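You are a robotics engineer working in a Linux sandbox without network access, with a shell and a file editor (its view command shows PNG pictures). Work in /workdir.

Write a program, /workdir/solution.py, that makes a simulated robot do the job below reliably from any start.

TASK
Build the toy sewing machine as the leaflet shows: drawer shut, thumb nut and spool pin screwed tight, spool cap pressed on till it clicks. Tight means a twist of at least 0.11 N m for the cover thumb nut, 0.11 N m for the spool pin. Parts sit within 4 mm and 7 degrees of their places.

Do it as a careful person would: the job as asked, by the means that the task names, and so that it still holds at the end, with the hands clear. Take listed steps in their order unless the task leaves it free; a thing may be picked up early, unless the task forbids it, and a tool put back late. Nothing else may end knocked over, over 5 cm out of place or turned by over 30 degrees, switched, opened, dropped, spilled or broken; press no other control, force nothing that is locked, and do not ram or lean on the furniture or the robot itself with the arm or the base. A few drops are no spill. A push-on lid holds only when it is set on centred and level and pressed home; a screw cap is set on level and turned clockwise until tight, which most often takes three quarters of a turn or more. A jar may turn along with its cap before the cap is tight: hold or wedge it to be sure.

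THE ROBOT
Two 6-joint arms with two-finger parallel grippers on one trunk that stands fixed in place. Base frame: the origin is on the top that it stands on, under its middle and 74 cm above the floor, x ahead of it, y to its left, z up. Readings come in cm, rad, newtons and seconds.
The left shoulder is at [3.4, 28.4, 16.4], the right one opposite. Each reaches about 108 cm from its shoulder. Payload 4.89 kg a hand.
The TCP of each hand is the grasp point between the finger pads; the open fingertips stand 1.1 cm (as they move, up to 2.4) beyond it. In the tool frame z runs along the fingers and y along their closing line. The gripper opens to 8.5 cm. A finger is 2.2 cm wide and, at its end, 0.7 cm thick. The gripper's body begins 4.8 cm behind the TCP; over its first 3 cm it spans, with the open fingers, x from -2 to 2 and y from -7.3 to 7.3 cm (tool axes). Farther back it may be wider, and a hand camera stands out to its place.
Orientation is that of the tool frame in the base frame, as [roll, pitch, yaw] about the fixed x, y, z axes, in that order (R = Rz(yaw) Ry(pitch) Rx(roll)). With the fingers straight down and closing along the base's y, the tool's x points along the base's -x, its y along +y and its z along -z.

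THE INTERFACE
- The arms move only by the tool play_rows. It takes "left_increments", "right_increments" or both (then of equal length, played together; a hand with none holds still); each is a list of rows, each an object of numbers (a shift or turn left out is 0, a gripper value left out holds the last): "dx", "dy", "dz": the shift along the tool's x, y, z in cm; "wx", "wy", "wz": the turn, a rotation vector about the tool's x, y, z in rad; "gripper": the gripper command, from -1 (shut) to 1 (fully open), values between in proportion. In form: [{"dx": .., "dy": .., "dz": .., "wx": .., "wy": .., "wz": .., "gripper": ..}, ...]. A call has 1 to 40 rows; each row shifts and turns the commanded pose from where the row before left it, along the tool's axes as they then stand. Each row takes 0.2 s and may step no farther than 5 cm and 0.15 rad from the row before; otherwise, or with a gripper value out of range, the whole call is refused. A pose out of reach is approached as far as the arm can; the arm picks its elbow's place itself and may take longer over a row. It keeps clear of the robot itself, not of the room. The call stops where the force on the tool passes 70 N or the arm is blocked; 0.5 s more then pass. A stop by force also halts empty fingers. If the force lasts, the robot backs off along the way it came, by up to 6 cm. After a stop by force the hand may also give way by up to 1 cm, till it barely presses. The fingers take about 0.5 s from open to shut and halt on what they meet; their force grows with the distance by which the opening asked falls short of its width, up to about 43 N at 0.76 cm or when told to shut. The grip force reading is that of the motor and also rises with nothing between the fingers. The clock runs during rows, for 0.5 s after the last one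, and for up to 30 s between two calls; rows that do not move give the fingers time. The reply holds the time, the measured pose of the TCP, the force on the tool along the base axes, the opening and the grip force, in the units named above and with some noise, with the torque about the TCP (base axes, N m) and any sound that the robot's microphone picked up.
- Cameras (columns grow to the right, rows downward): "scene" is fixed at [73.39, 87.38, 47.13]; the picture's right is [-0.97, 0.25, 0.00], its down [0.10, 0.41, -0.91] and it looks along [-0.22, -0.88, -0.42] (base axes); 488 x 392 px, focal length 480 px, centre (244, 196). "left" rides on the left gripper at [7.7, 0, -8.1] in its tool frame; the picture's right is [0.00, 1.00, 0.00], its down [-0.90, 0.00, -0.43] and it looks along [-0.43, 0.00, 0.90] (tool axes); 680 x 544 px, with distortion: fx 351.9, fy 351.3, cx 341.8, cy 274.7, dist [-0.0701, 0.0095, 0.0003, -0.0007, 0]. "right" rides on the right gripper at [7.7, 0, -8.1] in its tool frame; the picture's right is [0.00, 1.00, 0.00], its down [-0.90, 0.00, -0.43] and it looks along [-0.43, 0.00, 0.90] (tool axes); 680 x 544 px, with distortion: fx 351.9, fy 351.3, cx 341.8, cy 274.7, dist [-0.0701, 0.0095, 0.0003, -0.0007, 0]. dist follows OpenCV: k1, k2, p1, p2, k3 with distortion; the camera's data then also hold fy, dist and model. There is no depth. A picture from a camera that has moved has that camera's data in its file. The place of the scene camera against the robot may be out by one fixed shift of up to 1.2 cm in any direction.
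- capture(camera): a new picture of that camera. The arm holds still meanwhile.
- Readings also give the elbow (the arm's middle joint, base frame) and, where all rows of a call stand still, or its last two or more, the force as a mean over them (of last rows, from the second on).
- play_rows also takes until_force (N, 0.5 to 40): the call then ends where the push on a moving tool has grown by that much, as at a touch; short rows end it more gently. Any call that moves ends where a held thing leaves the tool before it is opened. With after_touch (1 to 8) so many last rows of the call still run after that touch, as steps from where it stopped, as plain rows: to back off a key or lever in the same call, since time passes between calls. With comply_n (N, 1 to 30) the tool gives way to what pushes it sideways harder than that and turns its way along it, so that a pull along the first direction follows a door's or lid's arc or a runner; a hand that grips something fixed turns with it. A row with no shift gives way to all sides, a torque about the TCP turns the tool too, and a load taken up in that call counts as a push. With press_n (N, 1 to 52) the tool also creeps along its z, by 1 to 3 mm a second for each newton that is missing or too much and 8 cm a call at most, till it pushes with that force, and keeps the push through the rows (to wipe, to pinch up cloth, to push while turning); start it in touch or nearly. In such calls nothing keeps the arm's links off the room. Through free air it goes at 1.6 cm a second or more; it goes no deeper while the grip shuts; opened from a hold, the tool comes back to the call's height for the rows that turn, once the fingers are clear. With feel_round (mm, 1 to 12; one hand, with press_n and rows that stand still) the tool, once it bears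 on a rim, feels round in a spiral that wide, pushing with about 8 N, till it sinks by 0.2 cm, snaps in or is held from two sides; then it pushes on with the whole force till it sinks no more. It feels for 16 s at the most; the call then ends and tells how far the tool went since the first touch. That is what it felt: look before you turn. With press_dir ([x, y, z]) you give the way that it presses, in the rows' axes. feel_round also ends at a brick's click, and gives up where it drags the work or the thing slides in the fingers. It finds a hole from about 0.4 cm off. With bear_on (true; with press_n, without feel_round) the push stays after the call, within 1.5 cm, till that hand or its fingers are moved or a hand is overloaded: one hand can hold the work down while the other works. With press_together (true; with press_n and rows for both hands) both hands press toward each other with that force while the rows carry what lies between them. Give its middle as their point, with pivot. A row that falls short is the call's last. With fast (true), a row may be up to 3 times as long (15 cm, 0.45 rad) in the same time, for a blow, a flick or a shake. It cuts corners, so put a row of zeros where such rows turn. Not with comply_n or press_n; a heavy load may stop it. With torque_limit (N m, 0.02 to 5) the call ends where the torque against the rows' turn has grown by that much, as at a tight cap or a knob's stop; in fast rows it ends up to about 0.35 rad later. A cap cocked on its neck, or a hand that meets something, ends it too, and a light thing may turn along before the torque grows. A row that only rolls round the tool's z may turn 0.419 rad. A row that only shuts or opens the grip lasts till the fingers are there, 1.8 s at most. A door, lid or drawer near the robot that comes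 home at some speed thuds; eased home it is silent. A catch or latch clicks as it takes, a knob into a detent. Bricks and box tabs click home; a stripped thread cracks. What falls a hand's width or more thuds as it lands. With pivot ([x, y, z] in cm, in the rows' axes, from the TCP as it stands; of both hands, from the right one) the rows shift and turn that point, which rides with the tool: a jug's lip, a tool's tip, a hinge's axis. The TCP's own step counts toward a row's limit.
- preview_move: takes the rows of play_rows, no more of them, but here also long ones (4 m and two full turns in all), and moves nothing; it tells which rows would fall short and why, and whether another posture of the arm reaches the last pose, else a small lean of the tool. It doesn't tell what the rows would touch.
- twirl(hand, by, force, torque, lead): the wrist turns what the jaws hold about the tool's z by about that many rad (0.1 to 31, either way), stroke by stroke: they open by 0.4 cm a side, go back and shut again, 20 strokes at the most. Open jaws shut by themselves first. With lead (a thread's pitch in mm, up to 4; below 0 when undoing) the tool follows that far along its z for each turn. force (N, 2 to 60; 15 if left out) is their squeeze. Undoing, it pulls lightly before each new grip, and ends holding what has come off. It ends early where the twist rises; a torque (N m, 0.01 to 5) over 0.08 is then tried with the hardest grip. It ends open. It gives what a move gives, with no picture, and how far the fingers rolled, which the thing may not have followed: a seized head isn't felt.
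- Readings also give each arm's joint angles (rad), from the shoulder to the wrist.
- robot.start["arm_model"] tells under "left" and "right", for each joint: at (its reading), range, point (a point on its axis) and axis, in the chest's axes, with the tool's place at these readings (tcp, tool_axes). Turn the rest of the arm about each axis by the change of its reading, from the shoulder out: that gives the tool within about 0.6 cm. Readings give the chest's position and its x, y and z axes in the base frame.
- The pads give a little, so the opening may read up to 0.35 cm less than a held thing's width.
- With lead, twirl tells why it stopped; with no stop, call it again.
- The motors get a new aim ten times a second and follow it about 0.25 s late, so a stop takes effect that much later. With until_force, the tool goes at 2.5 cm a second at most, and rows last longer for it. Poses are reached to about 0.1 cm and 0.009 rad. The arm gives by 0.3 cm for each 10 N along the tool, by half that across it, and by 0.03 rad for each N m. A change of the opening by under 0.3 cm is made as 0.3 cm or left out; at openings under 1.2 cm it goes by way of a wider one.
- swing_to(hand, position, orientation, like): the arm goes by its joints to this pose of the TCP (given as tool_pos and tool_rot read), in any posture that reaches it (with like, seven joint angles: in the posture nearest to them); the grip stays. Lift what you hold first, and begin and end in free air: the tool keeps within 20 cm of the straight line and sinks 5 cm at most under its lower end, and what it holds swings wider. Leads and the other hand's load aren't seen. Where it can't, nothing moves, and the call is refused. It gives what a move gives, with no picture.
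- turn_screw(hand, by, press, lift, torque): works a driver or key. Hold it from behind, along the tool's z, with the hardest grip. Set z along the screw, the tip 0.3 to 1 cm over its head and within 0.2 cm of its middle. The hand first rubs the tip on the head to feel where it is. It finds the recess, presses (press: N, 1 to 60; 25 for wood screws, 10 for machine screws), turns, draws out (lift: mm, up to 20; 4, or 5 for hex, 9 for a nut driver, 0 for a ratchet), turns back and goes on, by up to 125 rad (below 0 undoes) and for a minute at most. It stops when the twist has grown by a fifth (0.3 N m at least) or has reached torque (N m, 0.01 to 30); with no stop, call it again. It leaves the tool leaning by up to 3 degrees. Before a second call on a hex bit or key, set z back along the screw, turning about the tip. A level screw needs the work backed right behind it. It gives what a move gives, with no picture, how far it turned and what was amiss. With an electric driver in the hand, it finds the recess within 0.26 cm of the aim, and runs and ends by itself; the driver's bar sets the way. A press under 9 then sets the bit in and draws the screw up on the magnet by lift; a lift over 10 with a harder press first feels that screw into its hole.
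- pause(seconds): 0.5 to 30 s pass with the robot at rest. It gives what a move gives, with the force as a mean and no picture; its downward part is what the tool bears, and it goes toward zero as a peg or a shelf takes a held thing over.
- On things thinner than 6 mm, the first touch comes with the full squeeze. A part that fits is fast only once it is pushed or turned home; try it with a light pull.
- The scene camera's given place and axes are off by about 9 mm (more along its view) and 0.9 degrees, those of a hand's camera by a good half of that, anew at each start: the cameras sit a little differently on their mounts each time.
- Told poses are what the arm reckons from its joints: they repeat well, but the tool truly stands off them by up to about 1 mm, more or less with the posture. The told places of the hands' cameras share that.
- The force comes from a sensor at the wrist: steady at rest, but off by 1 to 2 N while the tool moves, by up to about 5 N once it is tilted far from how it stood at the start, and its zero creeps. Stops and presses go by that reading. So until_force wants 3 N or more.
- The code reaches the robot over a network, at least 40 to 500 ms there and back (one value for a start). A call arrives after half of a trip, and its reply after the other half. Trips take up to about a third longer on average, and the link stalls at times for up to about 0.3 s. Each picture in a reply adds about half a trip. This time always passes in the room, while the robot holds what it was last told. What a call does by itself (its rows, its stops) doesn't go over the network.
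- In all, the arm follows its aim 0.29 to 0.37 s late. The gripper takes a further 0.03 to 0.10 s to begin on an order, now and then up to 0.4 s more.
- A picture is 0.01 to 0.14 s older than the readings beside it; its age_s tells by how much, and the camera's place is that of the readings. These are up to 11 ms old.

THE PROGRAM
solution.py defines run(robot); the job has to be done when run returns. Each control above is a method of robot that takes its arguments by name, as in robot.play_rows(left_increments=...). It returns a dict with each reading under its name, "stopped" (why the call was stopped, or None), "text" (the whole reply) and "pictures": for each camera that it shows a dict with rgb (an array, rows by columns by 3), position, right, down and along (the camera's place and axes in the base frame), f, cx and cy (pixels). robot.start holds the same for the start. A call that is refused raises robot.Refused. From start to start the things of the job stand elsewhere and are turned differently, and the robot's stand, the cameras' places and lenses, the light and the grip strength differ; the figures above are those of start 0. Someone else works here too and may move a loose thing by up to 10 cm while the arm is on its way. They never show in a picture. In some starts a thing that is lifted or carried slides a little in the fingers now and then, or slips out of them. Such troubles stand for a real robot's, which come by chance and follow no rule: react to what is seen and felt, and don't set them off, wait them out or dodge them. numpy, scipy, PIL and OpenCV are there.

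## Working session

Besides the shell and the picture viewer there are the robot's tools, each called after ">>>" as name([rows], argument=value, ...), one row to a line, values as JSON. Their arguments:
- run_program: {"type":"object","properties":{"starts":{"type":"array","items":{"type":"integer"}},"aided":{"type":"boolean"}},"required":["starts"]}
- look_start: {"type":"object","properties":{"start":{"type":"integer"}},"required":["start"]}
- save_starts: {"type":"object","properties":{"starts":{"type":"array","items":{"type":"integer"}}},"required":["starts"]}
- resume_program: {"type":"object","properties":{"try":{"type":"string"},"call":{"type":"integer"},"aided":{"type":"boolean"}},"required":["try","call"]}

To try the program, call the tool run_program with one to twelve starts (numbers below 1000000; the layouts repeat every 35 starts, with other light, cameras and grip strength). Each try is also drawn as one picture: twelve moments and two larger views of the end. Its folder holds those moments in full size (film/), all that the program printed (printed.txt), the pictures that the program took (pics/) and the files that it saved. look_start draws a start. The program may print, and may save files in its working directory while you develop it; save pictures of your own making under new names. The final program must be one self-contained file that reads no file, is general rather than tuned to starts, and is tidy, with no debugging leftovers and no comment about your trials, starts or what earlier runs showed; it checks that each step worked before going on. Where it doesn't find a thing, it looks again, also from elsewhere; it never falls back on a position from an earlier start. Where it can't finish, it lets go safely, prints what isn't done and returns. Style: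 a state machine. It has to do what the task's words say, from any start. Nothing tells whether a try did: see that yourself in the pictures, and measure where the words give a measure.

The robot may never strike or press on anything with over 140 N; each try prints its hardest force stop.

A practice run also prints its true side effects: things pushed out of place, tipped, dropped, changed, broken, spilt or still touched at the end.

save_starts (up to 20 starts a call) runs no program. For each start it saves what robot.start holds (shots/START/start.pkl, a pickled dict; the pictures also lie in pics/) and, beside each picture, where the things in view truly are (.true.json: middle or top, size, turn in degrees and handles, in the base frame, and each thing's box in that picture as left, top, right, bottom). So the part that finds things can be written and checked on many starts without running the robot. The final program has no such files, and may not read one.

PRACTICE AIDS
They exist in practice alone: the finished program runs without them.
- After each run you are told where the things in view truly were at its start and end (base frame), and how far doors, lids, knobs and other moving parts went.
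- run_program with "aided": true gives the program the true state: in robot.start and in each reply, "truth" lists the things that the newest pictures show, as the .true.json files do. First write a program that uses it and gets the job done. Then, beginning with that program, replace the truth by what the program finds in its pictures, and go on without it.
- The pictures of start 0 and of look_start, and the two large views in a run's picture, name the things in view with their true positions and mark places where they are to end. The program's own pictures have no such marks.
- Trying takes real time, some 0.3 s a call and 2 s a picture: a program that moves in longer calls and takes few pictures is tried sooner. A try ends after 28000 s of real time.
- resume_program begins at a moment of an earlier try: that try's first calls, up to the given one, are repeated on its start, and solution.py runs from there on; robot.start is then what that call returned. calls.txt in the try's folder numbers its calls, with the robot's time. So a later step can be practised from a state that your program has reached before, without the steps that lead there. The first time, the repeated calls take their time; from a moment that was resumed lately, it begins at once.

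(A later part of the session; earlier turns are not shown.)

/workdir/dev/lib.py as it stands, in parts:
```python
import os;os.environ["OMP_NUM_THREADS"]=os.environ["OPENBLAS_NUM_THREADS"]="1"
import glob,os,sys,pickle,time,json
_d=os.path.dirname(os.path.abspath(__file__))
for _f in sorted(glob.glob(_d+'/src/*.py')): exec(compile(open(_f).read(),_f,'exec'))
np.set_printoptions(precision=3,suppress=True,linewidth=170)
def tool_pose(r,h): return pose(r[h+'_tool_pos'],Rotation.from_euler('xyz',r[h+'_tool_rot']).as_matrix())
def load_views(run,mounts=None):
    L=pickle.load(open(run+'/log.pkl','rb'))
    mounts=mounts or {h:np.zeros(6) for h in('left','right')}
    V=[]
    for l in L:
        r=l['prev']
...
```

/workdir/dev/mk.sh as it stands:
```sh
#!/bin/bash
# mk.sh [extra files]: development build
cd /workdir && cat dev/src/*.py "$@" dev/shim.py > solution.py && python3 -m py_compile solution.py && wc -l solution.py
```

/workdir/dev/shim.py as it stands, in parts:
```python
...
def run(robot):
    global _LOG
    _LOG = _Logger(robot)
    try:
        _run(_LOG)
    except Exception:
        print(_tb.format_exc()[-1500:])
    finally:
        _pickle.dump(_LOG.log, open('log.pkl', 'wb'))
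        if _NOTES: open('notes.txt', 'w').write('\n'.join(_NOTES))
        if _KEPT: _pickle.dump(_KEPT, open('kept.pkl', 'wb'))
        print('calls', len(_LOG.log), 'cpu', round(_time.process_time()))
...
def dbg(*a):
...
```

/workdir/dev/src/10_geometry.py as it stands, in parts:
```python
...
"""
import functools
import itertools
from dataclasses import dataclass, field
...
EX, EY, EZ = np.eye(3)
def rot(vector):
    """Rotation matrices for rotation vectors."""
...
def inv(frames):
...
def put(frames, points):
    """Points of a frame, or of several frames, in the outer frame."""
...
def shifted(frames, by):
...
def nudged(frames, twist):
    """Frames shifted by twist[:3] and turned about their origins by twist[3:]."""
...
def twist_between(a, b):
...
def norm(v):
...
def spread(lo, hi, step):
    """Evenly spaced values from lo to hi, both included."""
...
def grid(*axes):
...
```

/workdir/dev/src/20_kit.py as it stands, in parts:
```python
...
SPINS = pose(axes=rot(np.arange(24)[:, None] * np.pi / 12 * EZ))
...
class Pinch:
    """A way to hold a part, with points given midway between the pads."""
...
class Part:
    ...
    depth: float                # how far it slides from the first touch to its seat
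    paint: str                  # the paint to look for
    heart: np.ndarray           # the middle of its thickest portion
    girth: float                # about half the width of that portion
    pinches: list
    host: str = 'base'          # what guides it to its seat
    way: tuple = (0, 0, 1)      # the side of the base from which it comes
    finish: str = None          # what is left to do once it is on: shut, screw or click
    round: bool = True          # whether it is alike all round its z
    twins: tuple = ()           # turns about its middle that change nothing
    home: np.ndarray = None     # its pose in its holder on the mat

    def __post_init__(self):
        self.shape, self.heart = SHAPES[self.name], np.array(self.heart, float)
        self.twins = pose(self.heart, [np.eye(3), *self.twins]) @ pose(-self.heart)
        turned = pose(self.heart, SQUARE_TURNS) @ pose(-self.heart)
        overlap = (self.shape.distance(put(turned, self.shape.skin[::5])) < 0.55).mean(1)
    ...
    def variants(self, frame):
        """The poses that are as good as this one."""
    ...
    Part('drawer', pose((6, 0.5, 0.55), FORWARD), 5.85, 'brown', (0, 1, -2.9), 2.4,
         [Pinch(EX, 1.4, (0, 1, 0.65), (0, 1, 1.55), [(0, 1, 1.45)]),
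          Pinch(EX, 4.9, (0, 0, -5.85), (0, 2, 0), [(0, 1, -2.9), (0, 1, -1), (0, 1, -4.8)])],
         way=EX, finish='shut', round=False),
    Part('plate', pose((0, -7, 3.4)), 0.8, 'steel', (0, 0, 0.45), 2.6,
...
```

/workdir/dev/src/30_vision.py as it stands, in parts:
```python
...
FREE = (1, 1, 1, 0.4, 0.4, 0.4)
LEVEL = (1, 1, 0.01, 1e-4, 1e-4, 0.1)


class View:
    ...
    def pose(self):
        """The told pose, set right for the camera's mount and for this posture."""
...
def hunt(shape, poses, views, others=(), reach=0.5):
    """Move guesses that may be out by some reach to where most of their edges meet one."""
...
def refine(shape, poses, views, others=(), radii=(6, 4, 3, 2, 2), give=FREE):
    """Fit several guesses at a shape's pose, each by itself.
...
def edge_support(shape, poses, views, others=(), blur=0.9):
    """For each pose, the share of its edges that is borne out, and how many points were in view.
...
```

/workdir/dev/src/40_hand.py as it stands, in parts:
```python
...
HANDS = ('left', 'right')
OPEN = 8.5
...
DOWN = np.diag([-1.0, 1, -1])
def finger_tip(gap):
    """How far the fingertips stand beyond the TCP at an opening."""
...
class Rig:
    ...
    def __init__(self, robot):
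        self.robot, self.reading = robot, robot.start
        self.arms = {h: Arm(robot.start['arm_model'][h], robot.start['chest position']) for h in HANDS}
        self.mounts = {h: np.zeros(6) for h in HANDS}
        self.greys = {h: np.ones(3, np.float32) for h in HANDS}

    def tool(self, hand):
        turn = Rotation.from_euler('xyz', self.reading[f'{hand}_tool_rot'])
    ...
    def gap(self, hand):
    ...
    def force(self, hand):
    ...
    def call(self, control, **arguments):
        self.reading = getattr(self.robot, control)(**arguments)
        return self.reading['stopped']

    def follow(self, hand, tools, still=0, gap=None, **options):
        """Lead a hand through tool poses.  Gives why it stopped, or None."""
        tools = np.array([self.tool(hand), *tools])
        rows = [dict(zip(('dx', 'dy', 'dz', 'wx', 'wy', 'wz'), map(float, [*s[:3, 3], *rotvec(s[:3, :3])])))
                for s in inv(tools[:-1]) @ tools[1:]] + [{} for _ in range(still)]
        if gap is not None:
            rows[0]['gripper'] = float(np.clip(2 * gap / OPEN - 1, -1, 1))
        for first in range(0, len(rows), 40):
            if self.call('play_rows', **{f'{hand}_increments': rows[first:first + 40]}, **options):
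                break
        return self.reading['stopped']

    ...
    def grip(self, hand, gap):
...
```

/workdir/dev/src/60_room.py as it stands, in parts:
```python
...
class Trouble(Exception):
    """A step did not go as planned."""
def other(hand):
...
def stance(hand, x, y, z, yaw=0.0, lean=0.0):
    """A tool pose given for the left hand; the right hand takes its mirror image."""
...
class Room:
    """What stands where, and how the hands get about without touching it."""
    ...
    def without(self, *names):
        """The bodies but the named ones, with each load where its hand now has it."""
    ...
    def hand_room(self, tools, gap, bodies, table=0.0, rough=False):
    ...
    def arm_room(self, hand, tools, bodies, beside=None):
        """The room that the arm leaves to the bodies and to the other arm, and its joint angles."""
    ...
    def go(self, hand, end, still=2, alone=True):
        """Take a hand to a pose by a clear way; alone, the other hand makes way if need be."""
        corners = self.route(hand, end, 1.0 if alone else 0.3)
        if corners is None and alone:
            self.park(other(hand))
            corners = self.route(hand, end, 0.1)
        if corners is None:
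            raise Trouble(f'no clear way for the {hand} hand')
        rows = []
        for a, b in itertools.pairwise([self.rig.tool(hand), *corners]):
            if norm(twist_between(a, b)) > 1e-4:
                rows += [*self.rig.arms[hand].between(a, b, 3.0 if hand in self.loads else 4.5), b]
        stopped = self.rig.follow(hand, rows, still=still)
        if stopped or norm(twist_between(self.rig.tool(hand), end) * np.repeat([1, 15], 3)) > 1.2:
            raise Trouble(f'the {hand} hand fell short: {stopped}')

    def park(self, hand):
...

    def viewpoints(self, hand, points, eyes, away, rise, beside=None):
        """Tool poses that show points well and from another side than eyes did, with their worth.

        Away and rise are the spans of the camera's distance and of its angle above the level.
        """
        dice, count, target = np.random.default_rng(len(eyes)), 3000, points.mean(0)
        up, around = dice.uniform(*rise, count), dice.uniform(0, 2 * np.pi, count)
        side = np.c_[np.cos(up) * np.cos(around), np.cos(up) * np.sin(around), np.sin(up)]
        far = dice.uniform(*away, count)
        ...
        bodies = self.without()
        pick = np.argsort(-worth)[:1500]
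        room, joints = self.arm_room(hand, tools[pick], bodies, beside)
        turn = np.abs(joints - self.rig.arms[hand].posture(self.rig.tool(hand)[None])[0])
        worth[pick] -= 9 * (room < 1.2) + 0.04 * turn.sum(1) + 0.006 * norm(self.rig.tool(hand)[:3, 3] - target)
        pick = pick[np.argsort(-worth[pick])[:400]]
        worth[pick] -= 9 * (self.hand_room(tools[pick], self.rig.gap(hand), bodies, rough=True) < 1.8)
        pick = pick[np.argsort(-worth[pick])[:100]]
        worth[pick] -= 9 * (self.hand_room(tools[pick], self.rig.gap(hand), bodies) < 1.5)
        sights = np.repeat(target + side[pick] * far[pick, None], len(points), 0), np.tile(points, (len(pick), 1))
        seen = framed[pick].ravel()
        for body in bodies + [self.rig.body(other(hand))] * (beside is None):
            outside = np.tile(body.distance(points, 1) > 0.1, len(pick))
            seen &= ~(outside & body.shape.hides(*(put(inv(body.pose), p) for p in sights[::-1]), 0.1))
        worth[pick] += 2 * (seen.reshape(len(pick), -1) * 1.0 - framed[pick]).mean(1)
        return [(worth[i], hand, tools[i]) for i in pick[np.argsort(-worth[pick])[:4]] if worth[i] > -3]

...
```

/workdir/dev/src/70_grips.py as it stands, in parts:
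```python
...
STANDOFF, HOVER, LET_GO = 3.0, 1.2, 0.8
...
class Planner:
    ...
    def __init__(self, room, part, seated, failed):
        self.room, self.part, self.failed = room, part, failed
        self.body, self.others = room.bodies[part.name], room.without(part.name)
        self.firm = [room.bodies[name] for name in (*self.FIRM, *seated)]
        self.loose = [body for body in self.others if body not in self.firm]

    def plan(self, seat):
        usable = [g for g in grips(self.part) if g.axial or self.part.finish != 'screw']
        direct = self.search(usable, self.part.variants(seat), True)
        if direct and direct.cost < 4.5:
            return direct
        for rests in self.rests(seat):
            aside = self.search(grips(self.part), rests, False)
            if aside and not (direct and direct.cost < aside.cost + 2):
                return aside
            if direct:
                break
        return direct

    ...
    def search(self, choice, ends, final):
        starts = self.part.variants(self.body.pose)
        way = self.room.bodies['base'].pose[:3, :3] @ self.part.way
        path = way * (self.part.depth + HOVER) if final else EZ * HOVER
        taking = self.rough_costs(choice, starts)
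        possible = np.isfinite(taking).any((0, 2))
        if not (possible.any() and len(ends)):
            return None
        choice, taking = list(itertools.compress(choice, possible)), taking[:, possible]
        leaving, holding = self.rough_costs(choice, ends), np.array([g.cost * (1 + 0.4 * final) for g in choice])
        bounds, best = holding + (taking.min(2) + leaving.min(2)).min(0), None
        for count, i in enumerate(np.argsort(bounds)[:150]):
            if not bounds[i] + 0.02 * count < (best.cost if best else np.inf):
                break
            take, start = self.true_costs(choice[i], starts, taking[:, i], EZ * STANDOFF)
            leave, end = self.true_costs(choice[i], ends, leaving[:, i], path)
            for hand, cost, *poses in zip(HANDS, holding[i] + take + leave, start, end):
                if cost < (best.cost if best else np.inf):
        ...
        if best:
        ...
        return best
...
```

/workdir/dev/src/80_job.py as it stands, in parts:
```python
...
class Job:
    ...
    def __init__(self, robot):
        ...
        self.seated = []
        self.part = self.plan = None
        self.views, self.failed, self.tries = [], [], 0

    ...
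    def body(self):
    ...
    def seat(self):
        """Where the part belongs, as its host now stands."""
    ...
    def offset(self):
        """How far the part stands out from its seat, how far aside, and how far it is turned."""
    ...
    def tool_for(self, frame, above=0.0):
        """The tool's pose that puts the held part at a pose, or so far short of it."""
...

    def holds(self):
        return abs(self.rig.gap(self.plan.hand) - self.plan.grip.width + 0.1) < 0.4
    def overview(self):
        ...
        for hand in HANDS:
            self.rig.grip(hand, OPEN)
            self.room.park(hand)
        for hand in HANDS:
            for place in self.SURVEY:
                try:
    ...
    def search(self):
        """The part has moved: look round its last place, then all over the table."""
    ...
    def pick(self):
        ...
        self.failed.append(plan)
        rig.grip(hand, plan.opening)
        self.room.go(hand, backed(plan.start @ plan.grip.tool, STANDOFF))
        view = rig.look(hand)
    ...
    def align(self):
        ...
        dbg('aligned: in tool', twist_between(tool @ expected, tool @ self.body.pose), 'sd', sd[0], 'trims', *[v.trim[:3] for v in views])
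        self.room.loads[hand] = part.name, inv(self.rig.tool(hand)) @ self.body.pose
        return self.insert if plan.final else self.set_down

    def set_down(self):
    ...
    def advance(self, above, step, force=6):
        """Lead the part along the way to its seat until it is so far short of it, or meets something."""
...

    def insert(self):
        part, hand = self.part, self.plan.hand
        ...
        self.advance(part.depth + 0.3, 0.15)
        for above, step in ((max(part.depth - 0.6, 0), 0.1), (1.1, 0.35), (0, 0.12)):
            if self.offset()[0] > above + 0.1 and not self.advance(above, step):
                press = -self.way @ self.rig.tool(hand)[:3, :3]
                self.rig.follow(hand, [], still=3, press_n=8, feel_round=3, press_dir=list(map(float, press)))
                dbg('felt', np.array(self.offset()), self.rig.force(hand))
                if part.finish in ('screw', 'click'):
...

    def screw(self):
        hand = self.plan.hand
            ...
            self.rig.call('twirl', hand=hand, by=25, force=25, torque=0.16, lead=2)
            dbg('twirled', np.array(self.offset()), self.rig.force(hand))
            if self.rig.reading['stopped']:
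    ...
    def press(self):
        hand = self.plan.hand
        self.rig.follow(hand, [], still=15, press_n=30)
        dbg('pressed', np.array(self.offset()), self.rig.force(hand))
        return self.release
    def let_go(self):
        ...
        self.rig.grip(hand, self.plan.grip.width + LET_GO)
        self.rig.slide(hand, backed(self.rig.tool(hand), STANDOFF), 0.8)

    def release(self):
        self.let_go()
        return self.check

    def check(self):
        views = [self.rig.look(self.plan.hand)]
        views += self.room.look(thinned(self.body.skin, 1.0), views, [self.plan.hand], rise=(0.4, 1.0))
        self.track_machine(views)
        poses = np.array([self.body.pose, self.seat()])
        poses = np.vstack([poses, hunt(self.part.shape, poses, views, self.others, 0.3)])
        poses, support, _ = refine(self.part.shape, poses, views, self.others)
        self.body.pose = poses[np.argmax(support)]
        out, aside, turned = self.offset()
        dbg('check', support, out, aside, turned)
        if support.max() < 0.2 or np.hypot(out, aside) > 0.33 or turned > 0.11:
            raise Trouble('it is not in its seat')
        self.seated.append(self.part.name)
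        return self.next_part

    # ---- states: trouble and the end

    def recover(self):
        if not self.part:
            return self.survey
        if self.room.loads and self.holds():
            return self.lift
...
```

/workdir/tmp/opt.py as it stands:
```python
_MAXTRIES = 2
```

```bash
cd /workdir; python3 - <<'E'
import re
def sub(f,a,b):
    s=open(f).read(); assert s.count(a)==1,(f,a,s.count(a)); open(f,'w').write(s.replace(a,b))
f='dev/src/40_hand.py'
sub(f,"""        self.greys = {h: np.ones(3, np.float32) for h in HANDS}
""","""        self.greys = {h: np.ones(3, np.float32) for h in HANDS}
        self.aims = {h: self.tool(h) for h in HANDS}
""")
sub(f,"""        tools = np.array([self.tool(hand), *tools])
        rows""","""        tools = np.array([self.aims[hand], *tools])
        rows""")
sub(f,"""                break
        return self.reading['stopped']

    def slide(self, hand, end, step, still=2, **options):
        \"\"\"Move a hand straight to a pose, by so much in each row.\"\"\"
        start = self.tool(hand)
""","""                break
        self.reckon(hand, tools[-1])
        return self.reading['stopped']

    def reckon(self, hand, meant):
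        \"\"\"Keep track of the commanded pose, round which the measured one scatters.\"\"\"
        miss = twist_between(meant, self.tool(hand))
        strayed = self.reading['stopped'] or norm(miss * np.repeat([1, 15], 3)) > 0.2
        self.aims[hand] = nudged(meant, miss * (1 if strayed else 0.25))

    def press(self, hand, way, force, rows, **options):
        \"\"\"Creep along a direction until the hand pushes with a force.\"\"\"
        way = list(map(float, way @ self.aims[hand][:3, :3]))
        return self.follow(hand, [], still=rows, press_n=force, press_dir=way, **options)

    def slide(self, hand, end, step, still=2, **options):
        \"\"\"Move a hand straight to a pose, by so much in each row.\"\"\"
        start = self.aims[hand]
""")
f='dev/src/20_kit.py'
sub(f,"""    round: bool = True  ""","""    short: float = 0.0          # how far short of its seat it is let go
    round: bool = True  """)
sub(f,"""[(0, 1, 1.45)]),
          Pinch(EX, 4.9, (0, 0, -5.85), (0, 2, 0), [(0, 1, -2.9), (0, 1, -1), (0, 1, -4.8)])],
         way=EX, finish='shut', round=False),""","""[(0, 1, 1.45)], cost=1),
          Pinch(EX, 4.9, (0, 0, -5.85), (0, 2, 0), [(0, 1, -1.3), (0, 1, -2.9), (0, 1, -4.6)])],
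         way=EX, finish='shut', short=3.0, round=False),""")
f='dev/src/70_grips.py'
sub(f,"""        direct = self.search(usable, self.part.variants(seat), True)
""","""        direct = self.search(usable, self.part.variants(shifted(seat, self.part.short * self.way)), True)
""")
sub(f,"""        self.firm = [room""","""        self.way = room.bodies['base'].pose[:3, :3] @ part.way
        self.firm = [room""")
sub(f,"""        way = self.room.bodies['base'].pose[:3, :3] @ self.part.way
        path = way * (self.part.depth + HOVER) if final else EZ * HOVER
""","""        path = self.way * (self.part.depth - self.part.short + HOVER) if final else EZ * HOVER
""")
s=open(f).read().rstrip('\n')+'''


def touches(room, hands, points, push, stroke, bodies, besides):
    """Poses from which shut fingertips can push on one of the points, the best first, as (hand, pose).

    The hand has to clear the bodies all along the stroke, and the other hand at each of besides(hand).
    """
    leans = grid(*[[0, -0.2, 0.2, -0.45, 0.45]] * 2, [0])
    axes = (room.bodies['base'].pose[:3, :3] @ rot(leans)[:, None] @ SPINS[::6, :3, :3] @ DOWN).reshape(-1, 3, 3)
    tips = put(pose(axes=axes), grid([-1.1, 1.1], [-0.75, 0.75], finger_tip(0) - np.array([0, 1.0])))
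    middle = tips.mean(1)
    front = middle + push * ((tips - middle[:, None]) @ push).max(1)[:, None]
    tools = pose(points[:, None] - front, axes).reshape(-1, 4, 4)
    along = np.vstack([shifted(tools, by * push) for by in (-HOVER, stroke)])
    free = room.hand_room(along, 0, bodies).reshape(2, -1).min(0)
    worth = 2 * np.minimum(free, 0.9) - np.arccos(np.minimum(-tools[:, 2, 2], 1)) - 9 * (free < 0.12)
    found = []
    for hand in hands:
        rooms, joints = zip(*[room.arm_room(hand, along, bodies, beside) for beside in besides(hand)])
        rooms = np.reshape(rooms, (-1, len(tools))).min(0)
        total = worth + 0.4 * rooms - 9 * (rooms < 0.3) - 0.1 * np.abs(joints[0][:len(tools), 5])
        found += [(total[i], hand, along[i]) for i in np.argsort(-total)[:4] if total[i] > -3]
    return [choice[1:] for choice in sorted(found, key=lambda choice: -choice[0])]


'''
open(f,'w').write(s)
f='dev/src/80_job.py'
sub(f,"""        return self.insert if plan.final else self.set_down
""","""        if not plan.final:
            return self.set_down
        return self.insert if self.way[2] > 0.5 else self.steady

    def reach_out(self, choices):
        \"\"\"Take shut fingers to the first of these poses that can be reached.  Gives the hand.\"\"\"
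        for hand, tool in choices:
            try:
                self.rig.grip(hand, 0)
                self.room.go(hand, tool, alone=not self.room.loads)
                return hand
            except Trouble:
                continue
        return None

    def steady(self):
        \"\"\"Hold the base down with the free hand, since the part comes from the side.\"\"\"
        ends = [self.tool_for(self.seat(), above) for above in (self.part.short, self.part.depth + HOVER)]
        points = put(self.bodies['base'].pose, grid([-4.5, 0], spread(-9, 9, 1.5), [3.4]))
        self.holder = self.reach_out(touches(
            self.room, [other(self.plan.hand)], points, -EZ, -1, self.room.without(), lambda _: ends))
        if self.holder:
            self.rig.slide(self.holder, shifted(self.rig.tool(self.holder), (0.1 - HOVER) * EZ), 0.2, until_force=5)
            self.rig.press(self.holder, -EZ, 20, 8, bear_on=True)
            dbg('steadied', put(inv(self.bodies['base'].pose), self.rig.tool(self.holder)[None, :3, 3]), self.rig.force(self.holder))
        return self.insert
""")
sub(f,"""        self.part = self.plan = None
        self.views""","""        self.part = self.plan = self.holder = None
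        self.views""")
sub(f,"""        for above, step in ((max(part.depth - 0.6, 0), 0.1), (1.1, 0.35), (0, 0.12)):
            if self.offset()[0] > above + 0.1 and not self.advance(above, step):
                press = -self.way @ self.rig.tool(hand)[:3, :3]
                self.rig.follow(hand, [], still=3, press_n=8, feel_round=3, press_dir=list(map(float, press)))
""","""        for above, step in ((part.depth - 0.6, 0.1), (1.1, 0.35), (0, 0.12)):
            above = max(above, part.short)
            if self.offset()[0] > above + 0.1 and not self.advance(above, step):
                self.rig.press(hand, -self.way, 8, 3, feel_round=3)
""")
sub(f,"""            dbg('twirled'""","""            self.rig.reckon(hand, self.rig.tool(hand))
            dbg('twirled'""")
sub(f,"""        self.rig.follow(hand, [], still=15, press_n=30)
""","""        self.rig.press(hand, -self.way, 30, 15)
""")
sub(f,"""STANDOFF), 0.8)

    def release(self):
        self.let_go()
        return self.check
""","""STANDOFF), 0.8)
        if self.holder:
            self.rig.slide(self.holder, shifted(self.rig.tool(self.holder), STANDOFF * EZ), 0.4)
        self.holder = None

    def release(self):
        self.let_go()
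        return self.push if self.part.short else self.check

    def push(self):
        \"\"\"Push the part the rest of its way with the fingertips.\"\"\"
        skin, left = self.body.skin, self.offset()[0]
        heights = skin @ self.way
        point = skin[heights > heights.max() - 0.1].mean(0)
        hand = self.reach_out(touches(self.room, HANDS, point[None], -self.way, left, self.others,
                                      lambda hand: [stance(other(hand), *Room.PARKED)]))
        if not hand:
            raise Trouble('no way to push it home')
        start = self.rig.aims[hand]
        self.rig.slide(hand, shifted(start, -self.way * (HOVER + left - 0.4)), 0.25, still=0, until_force=4)
        if not self.rig.reading['stopped']:
            self.rig.slide(hand, shifted(start, -self.way * (HOVER + left + 0.25)), 0.06, until_force=4)
        dbg('pushed', left, (start - self.rig.tool(hand))[:3, 3] @ self.way - HOVER, self.rig.force(hand))
        self.body.pose = self.seat()
        self.rig.slide(hand, shifted(self.rig.tool(hand), 2 * self.way), 0.6)
        return self.check
""")
sub('dev/shim.py',"    except Exception:\n        print(_tb.format_exc()[-1500:])","    except Exception as e:\n        print('dev stop' if str(e) == 'dev stop' else _tb.format_exc()[-900:])")
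open('dev/ed.py','w').write('''import glob
def sub(n,a,b):
    f=glob.glob(f'/workdir/dev/src/{n}_*')[0] if isinstance(n,int) else n
    s=open(f).read(); assert s.count(a)==1,(f,a,s.count(a)); open(f,'w').write(s.replace(a,b))
def between(n,a,b,new):
    """replace from the start of a up to (not including) b"""
    f=glob.glob(f'/workdir/dev/src/{n}_*')[0] if isinstance(n,int) else n
    s=open(f).read(); assert s.count(a)==1,(f,a,s.count(a)); i=s.index(a); j=s.index(b,i+1) if b else len(s)
    open(f,'w').write(s[:i]+new+s[j:])
''')
E
grep -n "self.rig.tool(hand), \*corners" dev/src/60_room.py; dev/mk.sh tmp/opt.py
```

```text
121:        for a, b in itertools.pairwise([self.rig.tool(hand), *corners]):
2167 solution.py
```

```bash
cd /workdir; python3 - <<'E'
from dev.ed import *
sub(60,"itertools.pairwise([self.rig.tool(hand), *corners])","itertools.pairwise([self.rig.aims[hand], *corners])")
E
dev/mk.sh tmp/opt.py; cat > dev/nt.sh <<'E'
#!/bin/bash
# nt.sh run [from-pattern]: notes without state lines
f=/workdir/runs/$1/notes.txt
awk -v p="${2:-.}" '$0 ~ p {on=1} on' $f | grep -v -e '== .* \(pick\|lift\|carry\|align\|choose_grip\|next_part\|release\|check\|insert\)$' | uniq -f2 | sed 's/np.float64//g; s/array//g; s/  */ /g; s/ [0-9]*s\]/]/' | cut -c1-${3:-260}
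E
chmod +x dev/nt.sh
```

```text
2167 solution.py
```

>>> run_program(starts=[2,23], aided=true)

```text
start 2: the program ran to its end; ended at 332 s after 112 calls; force stops 0; side effects: none; picture: runs/014_start2/film.png
truly, at the start (base frame, cm): toy drawer middle [62.0, -32.2, 2.0], turned 10.0 degrees; toy bobbin middle [35.6, 15.7, 1.6], turned -27.0 degrees; toy needle plate middle [59.5, -15.0, 2.2], turned 90.0 degrees; toy thimble middle [61.0, 19.1, 2.1], turned -113.0 degrees; toy pincushion middle [54.3, 21.0, 2.5], turned -64.0 degrees; toy pillar middle [35.3, 22.6, 4.9], turned 67.0 degrees; tension knob middle [57.4, 36.5, 4.0], turned 90.0 degrees; toy arm middle [38.5, -20.6, 4.6], turned 90.0 degrees; handwheel shaft middle [52.0, -19.9, 4.1], turned 90.0 degrees; top cover middle [45.5, -23.0, 1.7], turned 90.0 degrees; needle bar middle [39.0, 32.4, 6.0], turned 90.0 degrees; presser bar middle [39.0, 37.6, 6.7], turned 90.0 degrees; toy spool middle [31.3, 32.4, 1.5], turned -89.0 degrees; cover thumb nut middle [43.2, 30.7, 1.7], turned 148.0 degrees; spool pin middle [44.9, 38.8, 2.2], turned 104.0 degrees; spool cap middle [59.4, 12.3, 1.7], turned -159.0 degrees
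truly, at the end (base frame, cm): toy drawer middle [62.0, -25.4, 2.0], turned 26.0 degrees; toy bobbin middle [45.5, -2.0, 3.6], turned -32.0 degrees; toy needle plate middle [59.5, -15.0, 2.2], turned 90.0 degrees; toy thimble middle [61.0, 19.1, 2.1], turned -113.0 degrees; toy pincushion middle [54.3, 21.0, 2.5], turned -64.0 degrees; toy pillar middle [35.3, 22.6, 4.9], turned 67.0 degrees; tension knob middle [57.5, 36.5, 4.0], turned 90.0 degrees; toy arm middle [38.5, -20.6, 4.6], turned 90.0 degrees; handwheel shaft middle [52.0, -19.9, 4.1], turned 90.0 degrees; top cover middle [45.5, -23.0, 1.7], turned 90.0 degrees; needle bar middle [39.0, 32.4, 6.0], turned 90.0 degrees; presser bar middle [39.0, 37.6, 6.7], turned 90.0 degrees; toy spool middle [31.3, 32.4, 1.5], turned -89.0 degrees; cover thumb nut middle [43.2, 30.7, 1.7], turned 148.0 degrees; spool pin middle [44.9, 38.8, 2.2], turned 104.0 degrees; spool cap middle [59.4, 12.3, 1.7], turned -159.0 degrees
drawer: the right hand fell short: stopped in row 8 (right hand): the held thing left the tool; the commanded pose is now the measured one
dev stop
calls 113 cpu 46

start 23: the program ran to its end; ended at 525 s after 173 calls; force stops 0; side effects: none; picture: runs/014_start23/film.png
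truly, at the start (base frame, cm): toy drawer middle [64.1, -42.0, 1.9], turned 154.0 degrees; toy bobbin middle [38.2, 10.4, 1.6], turned -45.0 degrees; toy needle plate middle [59.5, -25.0, 2.2], turned 90.0 degrees; toy thimble middle [63.4, 10.2, 2.1], turned -36.0 degrees; toy pincushion middle [62.8, -8.7, 2.5], turned -48.0 degrees; toy pillar middle [39.2, 16.6, 4.9], turned 56.0 degrees; tension knob middle [57.4, 26.5, 4.0], turned 90.0 degrees; toy arm middle [38.5, -30.6, 4.6], turned 90.0 degrees; handwheel shaft middle [52.0, -29.9, 4.1], turned 90.0 degrees; top cover middle [45.5, -33.0, 1.7], turned 90.0 degrees; needle bar middle [39.0, 22.4, 6.0], turned 90.0 degrees; presser bar middle [39.0, 27.6, 6.7], turned 90.0 degrees; toy spool middle [31.7, -5.4, 1.5], turned -89.0 degrees; cover thumb nut middle [52.4, 28.1, 1.7], turned 145.0 degrees; spool pin middle [64.2, 20.2, 2.2], turned 110.0 degrees; spool cap middle [56.6, 1.7, 1.7], turned 158.0 degrees
truly, at the end (base frame, cm): toy drawer middle [48.3, -4.1, 2.6], turned 84.0 degrees; toy bobbin middle [43.8, -11.1, 3.6], turned -55.0 degrees; toy needle plate middle [59.5, -25.0, 2.2], turned 90.0 degrees; toy thimble middle [63.4, 10.2, 2.1], turned -36.0 degrees; toy pincushion middle [62.8, -8.7, 2.5], turned -48.0 degrees; toy pillar middle [39.2, 16.6, 4.9], turned 56.0 degrees; tension knob middle [57.5, 26.5, 4.0], turned 92.0 degrees; toy arm middle [38.5, -30.6, 4.6], turned 90.0 degrees; handwheel shaft middle [52.0, -29.9, 4.1], turned 90.0 degrees; top cover middle [45.5, -33.0, 1.7], turned 90.0 degrees; toy spool middle [31.7, -5.4, 1.5], turned -89.0 degrees; cover thumb nut middle [52.4, 28.1, 1.7], turned 145.0 degrees; spool pin middle [64.2, 20.2, 2.2], turned 110.0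 degrees; spool cap middle [56.6, 1.7, 1.7], turned 158.0 degrees; toy machine project board middle [49.0, -5.0, 2.6], turned 90.0 degrees; toy machine bed middle [44.4, -4.2, 8.8], turned 84.0 degrees
drawer: it is not in its seat
drawer: it is not in its seat
dev stop
calls 174 cpu 95
```

```bash
cd /workdir; dev/nt.sh 014_start2 'drawer locate'; echo; dev/nt.sh 014_start23 'drawer locate'
```

```text
[82] == drawer locate
[88] located 0.412 ((0.048), (0.008940361087445899)) [ 62.426 -34.251 1.042] tilt 89.494
[88] plan right True 1.020 0.504 4.900 6.900 [ 0.177 -0.984 0.009 -0.003 -0.01 -1. ] [ 1. -0. -0. -0. 0. -1.]
[91] before pick [0.622] [177.] 6.920
[94] gripped 4.880 [ 0.35 -0.28 0.75] 30.500 [ 0.015 0.005 0.011 0.001 0.004 -0. ]
[96] >> play_rows {} stopped in row 8 (right hand): the held thing left the tool; the commanded pose is now the measured one F [1.0, -0.8, 0.0] gap 0.000
[96] TROUBLE the right hand fell short: stopped in row 8 (right hand): the held thing left the tool; the commanded pose is now the measured one
[96] == drawer recover
[98] == drawer locate
[104] located 0.014 ((0.373), (0.11629133105523538)) [ 61.994 -19.446 6.787] tilt 87.658
[104] == drawer search
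[112] == drawer locate

[82] == drawer locate
[88] located 0.414 ((0.098), (0.04856488603811387)) [ 64.62 -40.081 0.684] tilt 96.569
[88] plan right True 1.605 0.555 4.900 6.900 [ 0.404 0.908 -0.114 -0.306 0.016 -0.952] [ 1. -0.002 -0. -0. -0. -1. ]
[91] before pick [0.622] [179.] 6.920
[94] gripped 4.880 [0.57 0.13 0.43] 44.100 [-0.008 -0.033 0.051 0. -0.003 0.001]
[100] look: no clear way for the left hand
[103] machine 0.541 [-0.059 0.006 -0.001]
[103] held [0.418 0.399 0.398] [([7.904, 0.246, 9.584]), ([-15.548, 16.74 , 16.462]), ([-21.873, -3.96 , 18.869])]
[103] aligned: in tool [ 0.006 0.081 -0.041 -0.017 0.007 0.003] sd [0.028 0.026 0.019 0.006 0.004 0.003] trims [-0.01 -0.013 -0.043] [-0.013 0.019 -0.01 ] [ 0.022 -0.005 0.032]
[103] == drawer steady
[107] steadied [[-4.788 9.393 5.902]] [-4.02 1.55 17.67]
[108] advance 6.550 [6.581 0.073 0.003] [0.44 0.57 0.22]
[109] advance 6.150 [6.161 0.068 0.003] [ 0.27 0.32 -0.07]
[110] >> play_rows {'until_force': 6} stopped in row 11 (right hand): the force on the tool changed by as much as was asked; the commanded pose now lies on the row's line, as far along as the tool got F [0.3, 0.3, 0.2] gap 4.880
[110] advance 5.250 [5.622 0.027 0.014] [0.3 0.3 0.2]
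[111] >> play_rows {'press_n': 8, 'press_dir': [-0.9999584453268108, 8.539738344212942e-05, -0.009115938068738531], 'feel_round': 3} the right tool went since the first touch: [-0.69, 0.41, 0.15] F [6.5, -2.0, 1.1] gap 4.880
[111] felt [4.978 0.442 0.047] [ 7.44 -0.07 -0.22]
[112] >> play_rows {'until_force': 6} stopped in row 3 (right hand): the force on the tool changed by as much as was asked; the commanded pose now lies on the row's line, as far along as the tool got F [0.5, 0.1, -0.2] gap 4.880
[112] advance 3.000 [4.945 0.442 0.039] [ 0.5 0.1 -0.2]
[113] >> play_rows {'press_n': 8, 'press_dir': [-0.9993567410748906, -0.014534611292425503, -0.03278489198930701], 'feel_round': 3} the right tool went since the first touch: [-1.37, 0.03, -0.11] / stopped in row 3 (right hand): it sank and bears again, or is 
[113] felt [3.512 0.422 0.041] [ 5.93 -0.66 0.07]
[114] >> play_rows {'until_force': 6} stopped in row 4 (right hand): the force on the tool changed by as much as was asked; the commanded pose now lies on the row's line, as far along as the tool got F [0.6, 1.2, 0.4] gap 4.880
[114] advance 3.000 [3.513 0.416 0.026] [0.6 1.2 0.4]
[115] >> play_rows {'press_n': 8, 'press_dir': [-0.9997746665283411, 0.001816398110318783, -0.02114986680921234], 'feel_round': 3} the right tool went since the first touch: [-0.61, -0.12, 0.05] / stopped in row 3 (right hand): it sank and bears again, or is h
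[115] felt [2.898 0.303 0.042] [7.63 0.44 0.1 ]
[118] == drawer push
[122] pushed 2.898 3.223 [0.34 0.06 0.34]
[126] machine 0.447 [-0.891 0.864 -0.083]
[126] check [0.151 0.109 0.228 0.297] 0.532 0.112 0.025
[126] TROUBLE it is not in its seat
[126] == drawer recover
[128] == drawer locate
[135] located 0.248 ((0.126), (0.022922215540393254)) [51.058 -4.173 1.666] tilt 88.471
[135] plan right True 3.263 2.072 1.400 3.400 [ 0.998 -0.063 0.027 0.025 -0.022 -0.999] [ 0.997 -0.083 -0. -0. -0. -1. ]
[139] before pick [0.573] [69.] 3.370
[142] gripped 1.370 [0.04 0.04 0.87] 43.800 [ 0.032 0.052 -0.024 -0.001 0.004 -0.003]
[147] look: no clear way for the left hand
[150] machine 0.634 [-0.052 0.007 -0.001]
[150] held [0.593 0.585 0.584] [([10.717, -0.576, 9.286]), ([-16.931, 10.594, 17.001]), ([ 2.589, 17.323, 14.216])]
[150] aligned: in tool [-0.038 -0.001 0.082 0.034 -0.032 0.003] sd [0.031 0.03 0.023 0.005 0.005 0.006] trims [ 0.016 -0.004 -0.022] [-0.013 0.02 0.002] [-0.004 -0.015 0.004]
[150] == drawer steady
[154] steadied [[-4.859 9.404 5.866]] [-2.93 1.86 17.01]
[155] advance 6.550 [6.556 0.071 0.003] [0.23 0.23 0.26]
[156] advance 6.150 [6.206 0.052 0.003] [0.32 0.2 0.14]
[157] >> play_rows {'until_force': 6} stopped in row 8 (right hand): the force on the tool changed by as much as was asked; the commanded pose now lies on the row's line, as far along as the tool got F [1.3, 0.2, 0.5] gap 1.370
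[157] advance 5.250 [5.863 0.059 0.008] [1.3 0.2 0.5]
[158] >> play_rows {'press_n': 8, 'press_dir': [-0.9993827268144457, 0.0019089810128016043, -0.035078784705429675], 'feel_round': 3} the right tool went since the first touch: [-0.57, 0.14, 0.04] / stopped in row 3 (right hand): it sank and bears again, or is 
[158] felt [5.304 0.11 0.056] [ 7.61 -2.05 1.21]
[159] >> play_rows {'until_force': 6} stopped in row 3 (right hand): the force on the tool changed by as much as was asked; the commanded pose now lies on the row's line, as far along as the tool got F [1.3, -2.5, -0.3] gap 1.370
[159] advance 3.000 [5.295 0.129 0.052] [ 1.3 -2.5 -0.3]
[160] >> play_rows {'press_n': 8, 'press_dir': [-0.9990500484420238, -0.007644377803220859, -0.04290179711837345], 'feel_round': 3} the right tool went since the first touch: [-5.18, 0.19, -0.21] F [2.6, -0.8, -3.1] gap 1.370
[160] felt [0.052 0.039 0.07 ] [ 3.99 -2.75 -0.04]
[163] == drawer push
[168] pushed 0.052 0.220 [ 0.21 0.07 -0.18]
[173] machine 0.439 [-0.074 -0.079 -0.013]
[173] check [0.29 0.244 0.166 0.206] -0.030 0.099 0.179
[173] TROUBLE it is not in its seat
[173] == drawer recover
```

```bash
cd /workdir; cat > dev/tr.py <<'E'
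import pickle,sys
L=pickle.load(open('/workdir/runs/'+sys.argv[1]+'/log.pkl','rb'))
for i in range(int(sys.argv[2]),min(len(L),int(sys.argv[3])+1)):
    n,k,r=L[i]
    h=k.get('hand') or k.get('camera') or ('left' if 'left_increments' in k else 'right')
    T=[f"{t['name'].split()[-1]} {t['centre']} {t.get('yaw')} t{t.get('tilt')}" for t in r.get('truth') or [] if any(w in t['name'] for w in sys.argv[4].split(','))]
    print(i,n[:4],h[0],*[r[h+x] for x in('_tool_pos','_tool_rot','_wrist_force') if h+x in r],'|',*T)
E
python3 dev/tr.py 014_start23 103 123 drawer,bed,bobbin | sed 's/, / /g'
```

```text
103 capt r | drawer [59.5 -4.5 2.6] 90.0 t1 bobbin [45.5 -12.0 3.6] -49.0 t0
104 play l [42.98 0.07 14.54] [-2.646 0.159 -1.687] [-0.4 -1.0 0.8] | drawer [59.4 -4.5 2.6] 90.0 t1 bobbin [45.5 -11.3 3.6] -48.0 t0
105 play l [40.64 4.37 8.27] [-2.936 0.201 -3.12] [-0.3 -0.4 -0.1] | drawer [59.5 -4.5 2.6] 90.0 t1 bobbin [45.0 -10.8 3.6] -51.0 t0
106 play l [40.67 4.35 7.17] [-2.936 0.201 -3.12] [-0.1 -0.1 0.1] | drawer [59.4 -4.5 2.6] 90.0 t1 bobbin [45.0 -10.8 3.6] -51.0 t0
107 play l [40.66 4.37 6.94] [-2.932 0.201 -3.119] [-4.8 2.2 21.7] | drawer [59.4 -4.5 2.6] 90.0 t1 bobbin [45.0 -10.8 3.6] -51.0 t0
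108 play r [56.74 -4.49 4.43] [-3.127 0.003 0.005] [0.5 0.6 0.2] | drawer [56.0 -4.5 2.6] 90.0 t1 bobbin [45.0 -10.8 3.6] -51.0 t0
109 play r [56.32 -4.42 4.33] [-3.127 0.003 0.005] [0.4 0.3 -0.1] | drawer [55.5 -4.4 2.5] 90.0 t1 bobbin [45.0 -10.8 3.6] -51.0 t0
110 play r [55.76 -4.47 4.39] [-3.128 -0.009 0.0] [0.3 0.3 0.2] | drawer [55.0 -4.4 2.5] 90.0 t0 bobbin [45.0 -10.8 3.6] -51.0 t0
111 play r [55.06 -4.1 4.59] [-3.115 -0.04 0.017] [6.5 -2.0 1.1] | drawer [54.3 -4.0 2.7] 91.0 t1 bobbin [44.3 -11.0 3.6] -53.0 t0
112 play r [55.04 -4.06 4.49] [-3.119 -0.033 0.014] [0.5 0.1 -0.2] | drawer [54.3 -4.0 2.7] 91.0 t1 bobbin [44.2 -11.0 3.6] -53.0 t0
113 play r [53.6 -4.07 4.44] [-3.126 -0.037 0.0] [-2.2 -0.6 0.7] | drawer [52.9 -4.0 2.6] 90.0 t0 bobbin [44.1 -11.0 3.6] -54.0 t0
114 play r [53.63 -4.08 4.39] [-3.123 -0.021 -0.002] [0.6 1.2 0.4] | drawer [52.9 -4.0 2.6] 90.0 t0 bobbin [44.1 -11.0 3.6] -54.0 t0
115 play r [53.0 -4.18 4.45] [-3.14 -0.03 -0.016] [-1.3 0.2 -0.5] | drawer [52.3 -4.1 2.7] 88.0 t0 bobbin [44.0 -11.1 3.6] -54.0 t0
116 play r [53.1 -4.12 4.46] [3.127 -0.028 -0.008] [0.1 0.3 0.2] | drawer [52.4 -4.1 2.5] 88.0 t3 bobbin [44.0 -11.1 3.6] -54.0 t0
117 play r [52.96 -4.15 7.49] [3.127 -0.028 -0.008] [0.2 0.2 0.4] | drawer [52.4 -4.1 2.5] 88.0 t3 bobbin [44.0 -11.1 3.6] -54.0 t0
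118 play l [40.57 4.36 9.1] [-2.936 0.203 -3.121] [0.1 -0.8 -0.5] | drawer [52.4 -4.1 2.5] 88.0 t3 bobbin [44.0 -11.1 3.6] -54.0 t0
119 play r [52.96 -4.14 7.48] [3.127 -0.026 -0.009] [0.0 0.4 0.6] | drawer [52.4 -4.1 2.5] 88.0 t3 bobbin [44.0 -11.1 3.6] -54.0 t0
120 play r [58.23 -4.28 4.67] [3.142 0.004 -3.138] [0.1 0.4 0.3] | drawer [52.4 -4.1 2.5] 88.0 t3 bobbin [44.0 -11.1 3.6] -54.0 t0
121 play r [54.47 -4.27 4.67] [3.142 0.005 -3.138] [1.0 0.0 0.4] | drawer [49.6 -4.0 2.6] 87.0 t0 bobbin [44.0 -11.1 3.6] -54.0 t0
122 play r [53.83 -4.28 4.65] [3.138 0.002 3.139] [0.4 0.0 0.4] | drawer [49.0 -4.0 2.6] 86.0 t0 bobbin [44.0 -11.1 3.6] -54.0 t0
123 play r [55.81 -4.3 4.67] [3.138 0.002 3.139] [-0.3 0.5 0.1] | drawer [49.0 -4.0 2.6] 86.0 t0 bobbin [44.0 -11.1 3.6] -54.0 t0
```

```bash
cd /workdir; python3 - <<'E'
from dev.ed import *
sub(10,"import functools\n","import contextlib\nimport functools\n")
sub(60,"""            self.park(other(hand))
            corners""","""            with contextlib.suppress(Trouble):
                self.park(other(hand))
            corners""")
sub(60,"""    def viewpoints(""","""    def shape_hand(self, hand, gap):
        \"\"\"Set an empty hand's opening, higher up if the fingers have no room for that.\"\"\"
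        if abs(gap - self.rig.gap(hand)) > 0.1:
            tools = shifted(self.rig.tool(hand), spread(0, 18, 2)[:, None] * EZ)
            rooms = [self.hand_room(tools, each, self.without()) for each in spread(self.rig.gap(hand), gap, 1.5)]
            first = np.argmax(np.min(rooms, 0) > 0.6)
            if first:
                self.go(hand, tools[first], still=0, alone=not self.loads)
            self.rig.grip(hand, gap)

    def viewpoints(""")
sub(60,"""        worth[pick] -= 9 * (self.hand_room(tools[pick], self.rig.gap(hand), bodies) < 1.5)
""","""        for gap in (self.rig.gap(hand), 2):
            worth[pick] -= 9 * (self.hand_room(tools[pick], gap, bodies) < 1.5)
""")
sub(80,"        rig.grip(hand, plan.opening)\n","        self.room.shape_hand(hand, plan.opening)\n")
sub(80,"                self.rig.grip(hand, 0)\n","                self.room.shape_hand(hand, 0)\n")
sub(80,"""            self.rig.grip(hand, OPEN)
            self.room.park(hand)
""","""            self.room.park(hand)
            self.room.shape_hand(hand, OPEN)
""")
sub(70,"def touches(room, hands, points, push, stroke, bodies, besides):","def touches(room, hands, points, push, stroke, bodies, besides, costs=0.0):")
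sub(70,"""    found = []
    for hand in hands:
        rooms,""","""    worth -= np.repeat(costs * np.ones(len(points)), len(axes))
    found = []
    for hand in hands:
        rooms,""")
sub(80,"""        points = put(self.bodies['base'].pose, grid([-4.5, 0], spread(-9, 9, 1.5), [3.4]))
        self.holder = self.reach_out(touches(
            self.room, [other(self.plan.hand)], points, -EZ, -1, self.room.without(), lambda _: ends))
""","""        spots = grid([-4.5, -2, 0.5], spread(-9, 9, 1.5), [3.4])
        self.holder = self.reach_out(touches(
            self.room, [other(self.plan.hand)], put(self.bodies['base'].pose, spots), -EZ, -0.6,
            self.room.without(), lambda _: ends, 0.12 * np.abs(spots[:, 1] - self.part.seat[1, 3] / 2)))
""")
between(80,"    def insert(self):","    def screw(self):",'''    def feel(self):
        """Feel round for the seat.  If the part sinks, that tells where it truly is in the fingers."""
        hand, before = self.plan.hand, self.offset()[0]
        self.rig.press(hand, -self.way, 8 if self.way[2] > 0.5 else 5, 3, feel_round=3)
        dbg('felt', np.array(self.offset()), self.rig.force(hand))
        if self.offset()[0] < before - 0.25:
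            skin = self.body.skin
            tip = put(inv(self.body.pose), skin[skin @ self.way < min(skin @ self.way) + 0.3]).mean(0)
            miss = (put(self.seat(), tip[None]) - put(self.body.pose, tip[None]))[0]
            self.note_held(shifted(self.body.pose, miss - self.way * (miss @ self.way)))

    def insert(self):
        part = self.part
        self.advance(part.depth + 0.7, 0.3)
        self.advance(part.depth + 0.3, 0.15)
        for above, step in ((part.depth - 0.6, 0.1), (1.1, 0.35), (0, 0.12)):
            above = max(above, part.short)
            if self.offset()[0] > above + 0.1 and not self.advance(above, step):
                self.feel()
                if part.finish in ('screw', 'click'):
                    break
        return {'screw': self.screw, 'click': self.press}.get(part.finish, self.release)

''')
sub(80,"        self.room.loads[hand] = part.name, inv(self.rig.tool(hand)) @ self.body.pose\n","        self.note_held(self.body.pose)\n")
sub(80,"    def holds(self):","""    def note_held(self, frame):
        self.room.loads[self.plan.hand] = self.part.name, inv(self.rig.tool(self.plan.hand)) @ frame

    def holds(self):""")
between(80,"        poses = np.array([self.body.pose, self.seat()])","        out, aside, turned = self.offset()","""        shape, others = self.part.shape, self.others
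        guided = shifted(self.seat(), spread(0, self.part.depth, 0.06)[:, None] * self.way)
        guided = guided[[np.argmax(edge_support(shape, guided, views, others, blur=1.5)[0])]]
        fits = [refine(shape, guided, views, others, (3, 2, 2), GUIDED),
                refine(shape, hunt(shape, np.array([self.body.pose, *guided]), views, others, 0.3), views, others)]
        poses, support, _ = map(np.concatenate, zip(*fits))
        self.body.pose = poses[np.argmax(support * [1.3, 1, 1])]
""")
sub(30,"LEVEL = (1, 1, 0.01, 1e-4, 1e-4, 0.1)\n","LEVEL = (1, 1, 0.01, 1e-4, 1e-4, 0.1)\nGUIDED = (0.05, 0.05, 0.05, 0.005, 0.005, 0.005)\n")
E
echo "_MAXTRIES = 4" > tmp/opt.py; dev/mk.sh tmp/opt.py
```

```text
2199 solution.py
```

>>> run_program(starts=[2,23], aided=true)

```text
start 2: the program ran to its end; ended at 1587 s after 514 calls; force stops 0; side effects: none; picture: runs/015_start2/film.png
truly, at the start (base frame, cm): toy drawer middle [62.0, -32.2, 2.0], turned 10.0 degrees; toy bobbin middle [35.6, 15.7, 1.6], turned -27.0 degrees; toy needle plate middle [59.5, -15.0, 2.2], turned 90.0 degrees; toy thimble middle [61.0, 19.1, 2.1], turned -113.0 degrees; toy pincushion middle [54.3, 21.0, 2.5], turned -64.0 degrees; toy pillar middle [35.3, 22.6, 4.9], turned 67.0 degrees; tension knob middle [57.4, 36.5, 4.0], turned 90.0 degrees; toy arm middle [38.5, -20.6, 4.6], turned 90.0 degrees; handwheel shaft middle [52.0, -19.9, 4.1], turned 90.0 degrees; top cover middle [45.5, -23.0, 1.7], turned 90.0 degrees; needle bar middle [39.0, 32.4, 6.0], turned 90.0 degrees; presser bar middle [39.0, 37.6, 6.7], turned 90.0 degrees; toy spool middle [31.3, 32.4, 1.5], turned -89.0 degrees; cover thumb nut middle [43.2, 30.7, 1.7], turned 148.0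 degrees; spool pin middle [44.9, 38.8, 2.2], turned 104.0 degrees; spool cap middle [59.4, 12.3, 1.7], turned -159.0 degrees
truly, at the end (base frame, cm): toy drawer middle [50.2, 8.3, 2.6], turned 97.0 degrees; toy needle plate middle [47.3, 0.4, 4.9], turned -82.0 degrees; toy thimble middle [50.5, 8.4, 5.5], turned -147.0 degrees; toy pincushion middle [42.2, 7.2, 5.9], turned -117.0 degrees; toy pillar middle [45.3, 14.3, 8.3], turned 99.0 degrees; tension knob middle [47.5, 14.6, 8.2], turned 99.0 degrees; toy arm middle [46.4, 7.3, 12.9], turned 99.0 degrees; handwheel shaft middle [46.6, 11.6, 13.2], turned 99.0 degrees; top cover middle [46.0, 9.8, 15.7], turned 99.0 degrees; needle bar middle [39.0, 32.4, 6.0], turned 90.0 degrees; presser bar middle [39.0, 37.6, 6.7], turned 90.0 degrees; toy spool middle [31.3, 32.4, 1.5], turned -89.0 degrees; cover thumb nut middle [43.2, 30.7, 1.7], turned 148.0 degrees; spool pin middle [44.8, 38.9, 2.3], turned 111.0 degrees; spool cap middle [59.5, 12.3, 1.7], turned -160.0 degrees; toy machine bed middle [46.3, 7.3, 8.8], turned 98.0 degrees
shaft: the left hand fell short: stopped in row 5 (left hand): the held thing left the tool; the commanded pose is now the measured one
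cover: it is not in its seat
cover: it is not in its seat
cover: it is not in its seat
dev stop
calls 515 cpu 155

start 23: the program ran to its end; ended at 1924 s after 580 calls; force stops 0; side effects: none; picture: runs/015_start23/film.png
truly, at the start (base frame, cm): toy drawer middle [64.1, -42.0, 1.9], turned 154.0 degrees; toy bobbin middle [38.2, 10.4, 1.6], turned -45.0 degrees; toy needle plate middle [59.5, -25.0, 2.2], turned 90.0 degrees; toy thimble middle [63.4, 10.2, 2.1], turned -36.0 degrees; toy pincushion middle [62.8, -8.7, 2.5], turned -48.0 degrees; toy pillar middle [39.2, 16.6, 4.9], turned 56.0 degrees; tension knob middle [57.4, 26.5, 4.0], turned 90.0 degrees; toy arm middle [38.5, -30.6, 4.6], turned 90.0 degrees; handwheel shaft middle [52.0, -29.9, 4.1], turned 90.0 degrees; top cover middle [45.5, -33.0, 1.7], turned 90.0 degrees; needle bar middle [39.0, 22.4, 6.0], turned 90.0 degrees; presser bar middle [39.0, 27.6, 6.7], turned 90.0 degrees; toy spool middle [31.7, -5.4, 1.5], turned -89.0 degrees; cover thumb nut middle [52.4, 28.1, 1.7], turned 145.0 degrees; spool pin middle [64.2, 20.2, 2.2], turned 110.0 degrees; spool cap middle [56.6, 1.7, 1.7], turned 158.0 degrees
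truly, at the end (base frame, cm): toy drawer middle [48.7, -3.8, 2.6], turned 94.0 degrees; toy needle plate middle [45.5, -11.6, 4.9], turned -86.0 degrees; toy thimble middle [49.3, -3.8, 5.5], turned 80.0 degrees; toy pincushion middle [40.9, -4.3, 5.9], turned -81.0 degrees; toy pillar middle [44.5, 2.4, 8.3], turned 94.0 degrees; tension knob middle [46.6, 2.6, 8.2], turned 95.0 degrees; toy arm middle [44.8, -4.7, 12.9], turned 92.0 degrees; handwheel shaft middle [45.5, -0.5, 13.2], turned 92.0 degrees; top cover middle [44.7, -2.1, 14.7], turned 92.0 degrees; needle bar middle [45.7, -12.8, 11.8], turned 79.0 degrees; presser bar middle [44.3, -10.5, 11.1], turned 37.0 degrees; toy spool middle [43.6, 1.4, 19.8], turned -179.0 degrees; cover thumb nut middle [43.8, -5.2, 16.1], turned 162.0 degrees; spool pin middle [43.6, 1.3, 19.1], turned -40.0 degrees; spool cap middle [43.6, 1.3, 22.8], turned 164.0 degrees
The sewing machine is built.
calls 581 cpu 212
```

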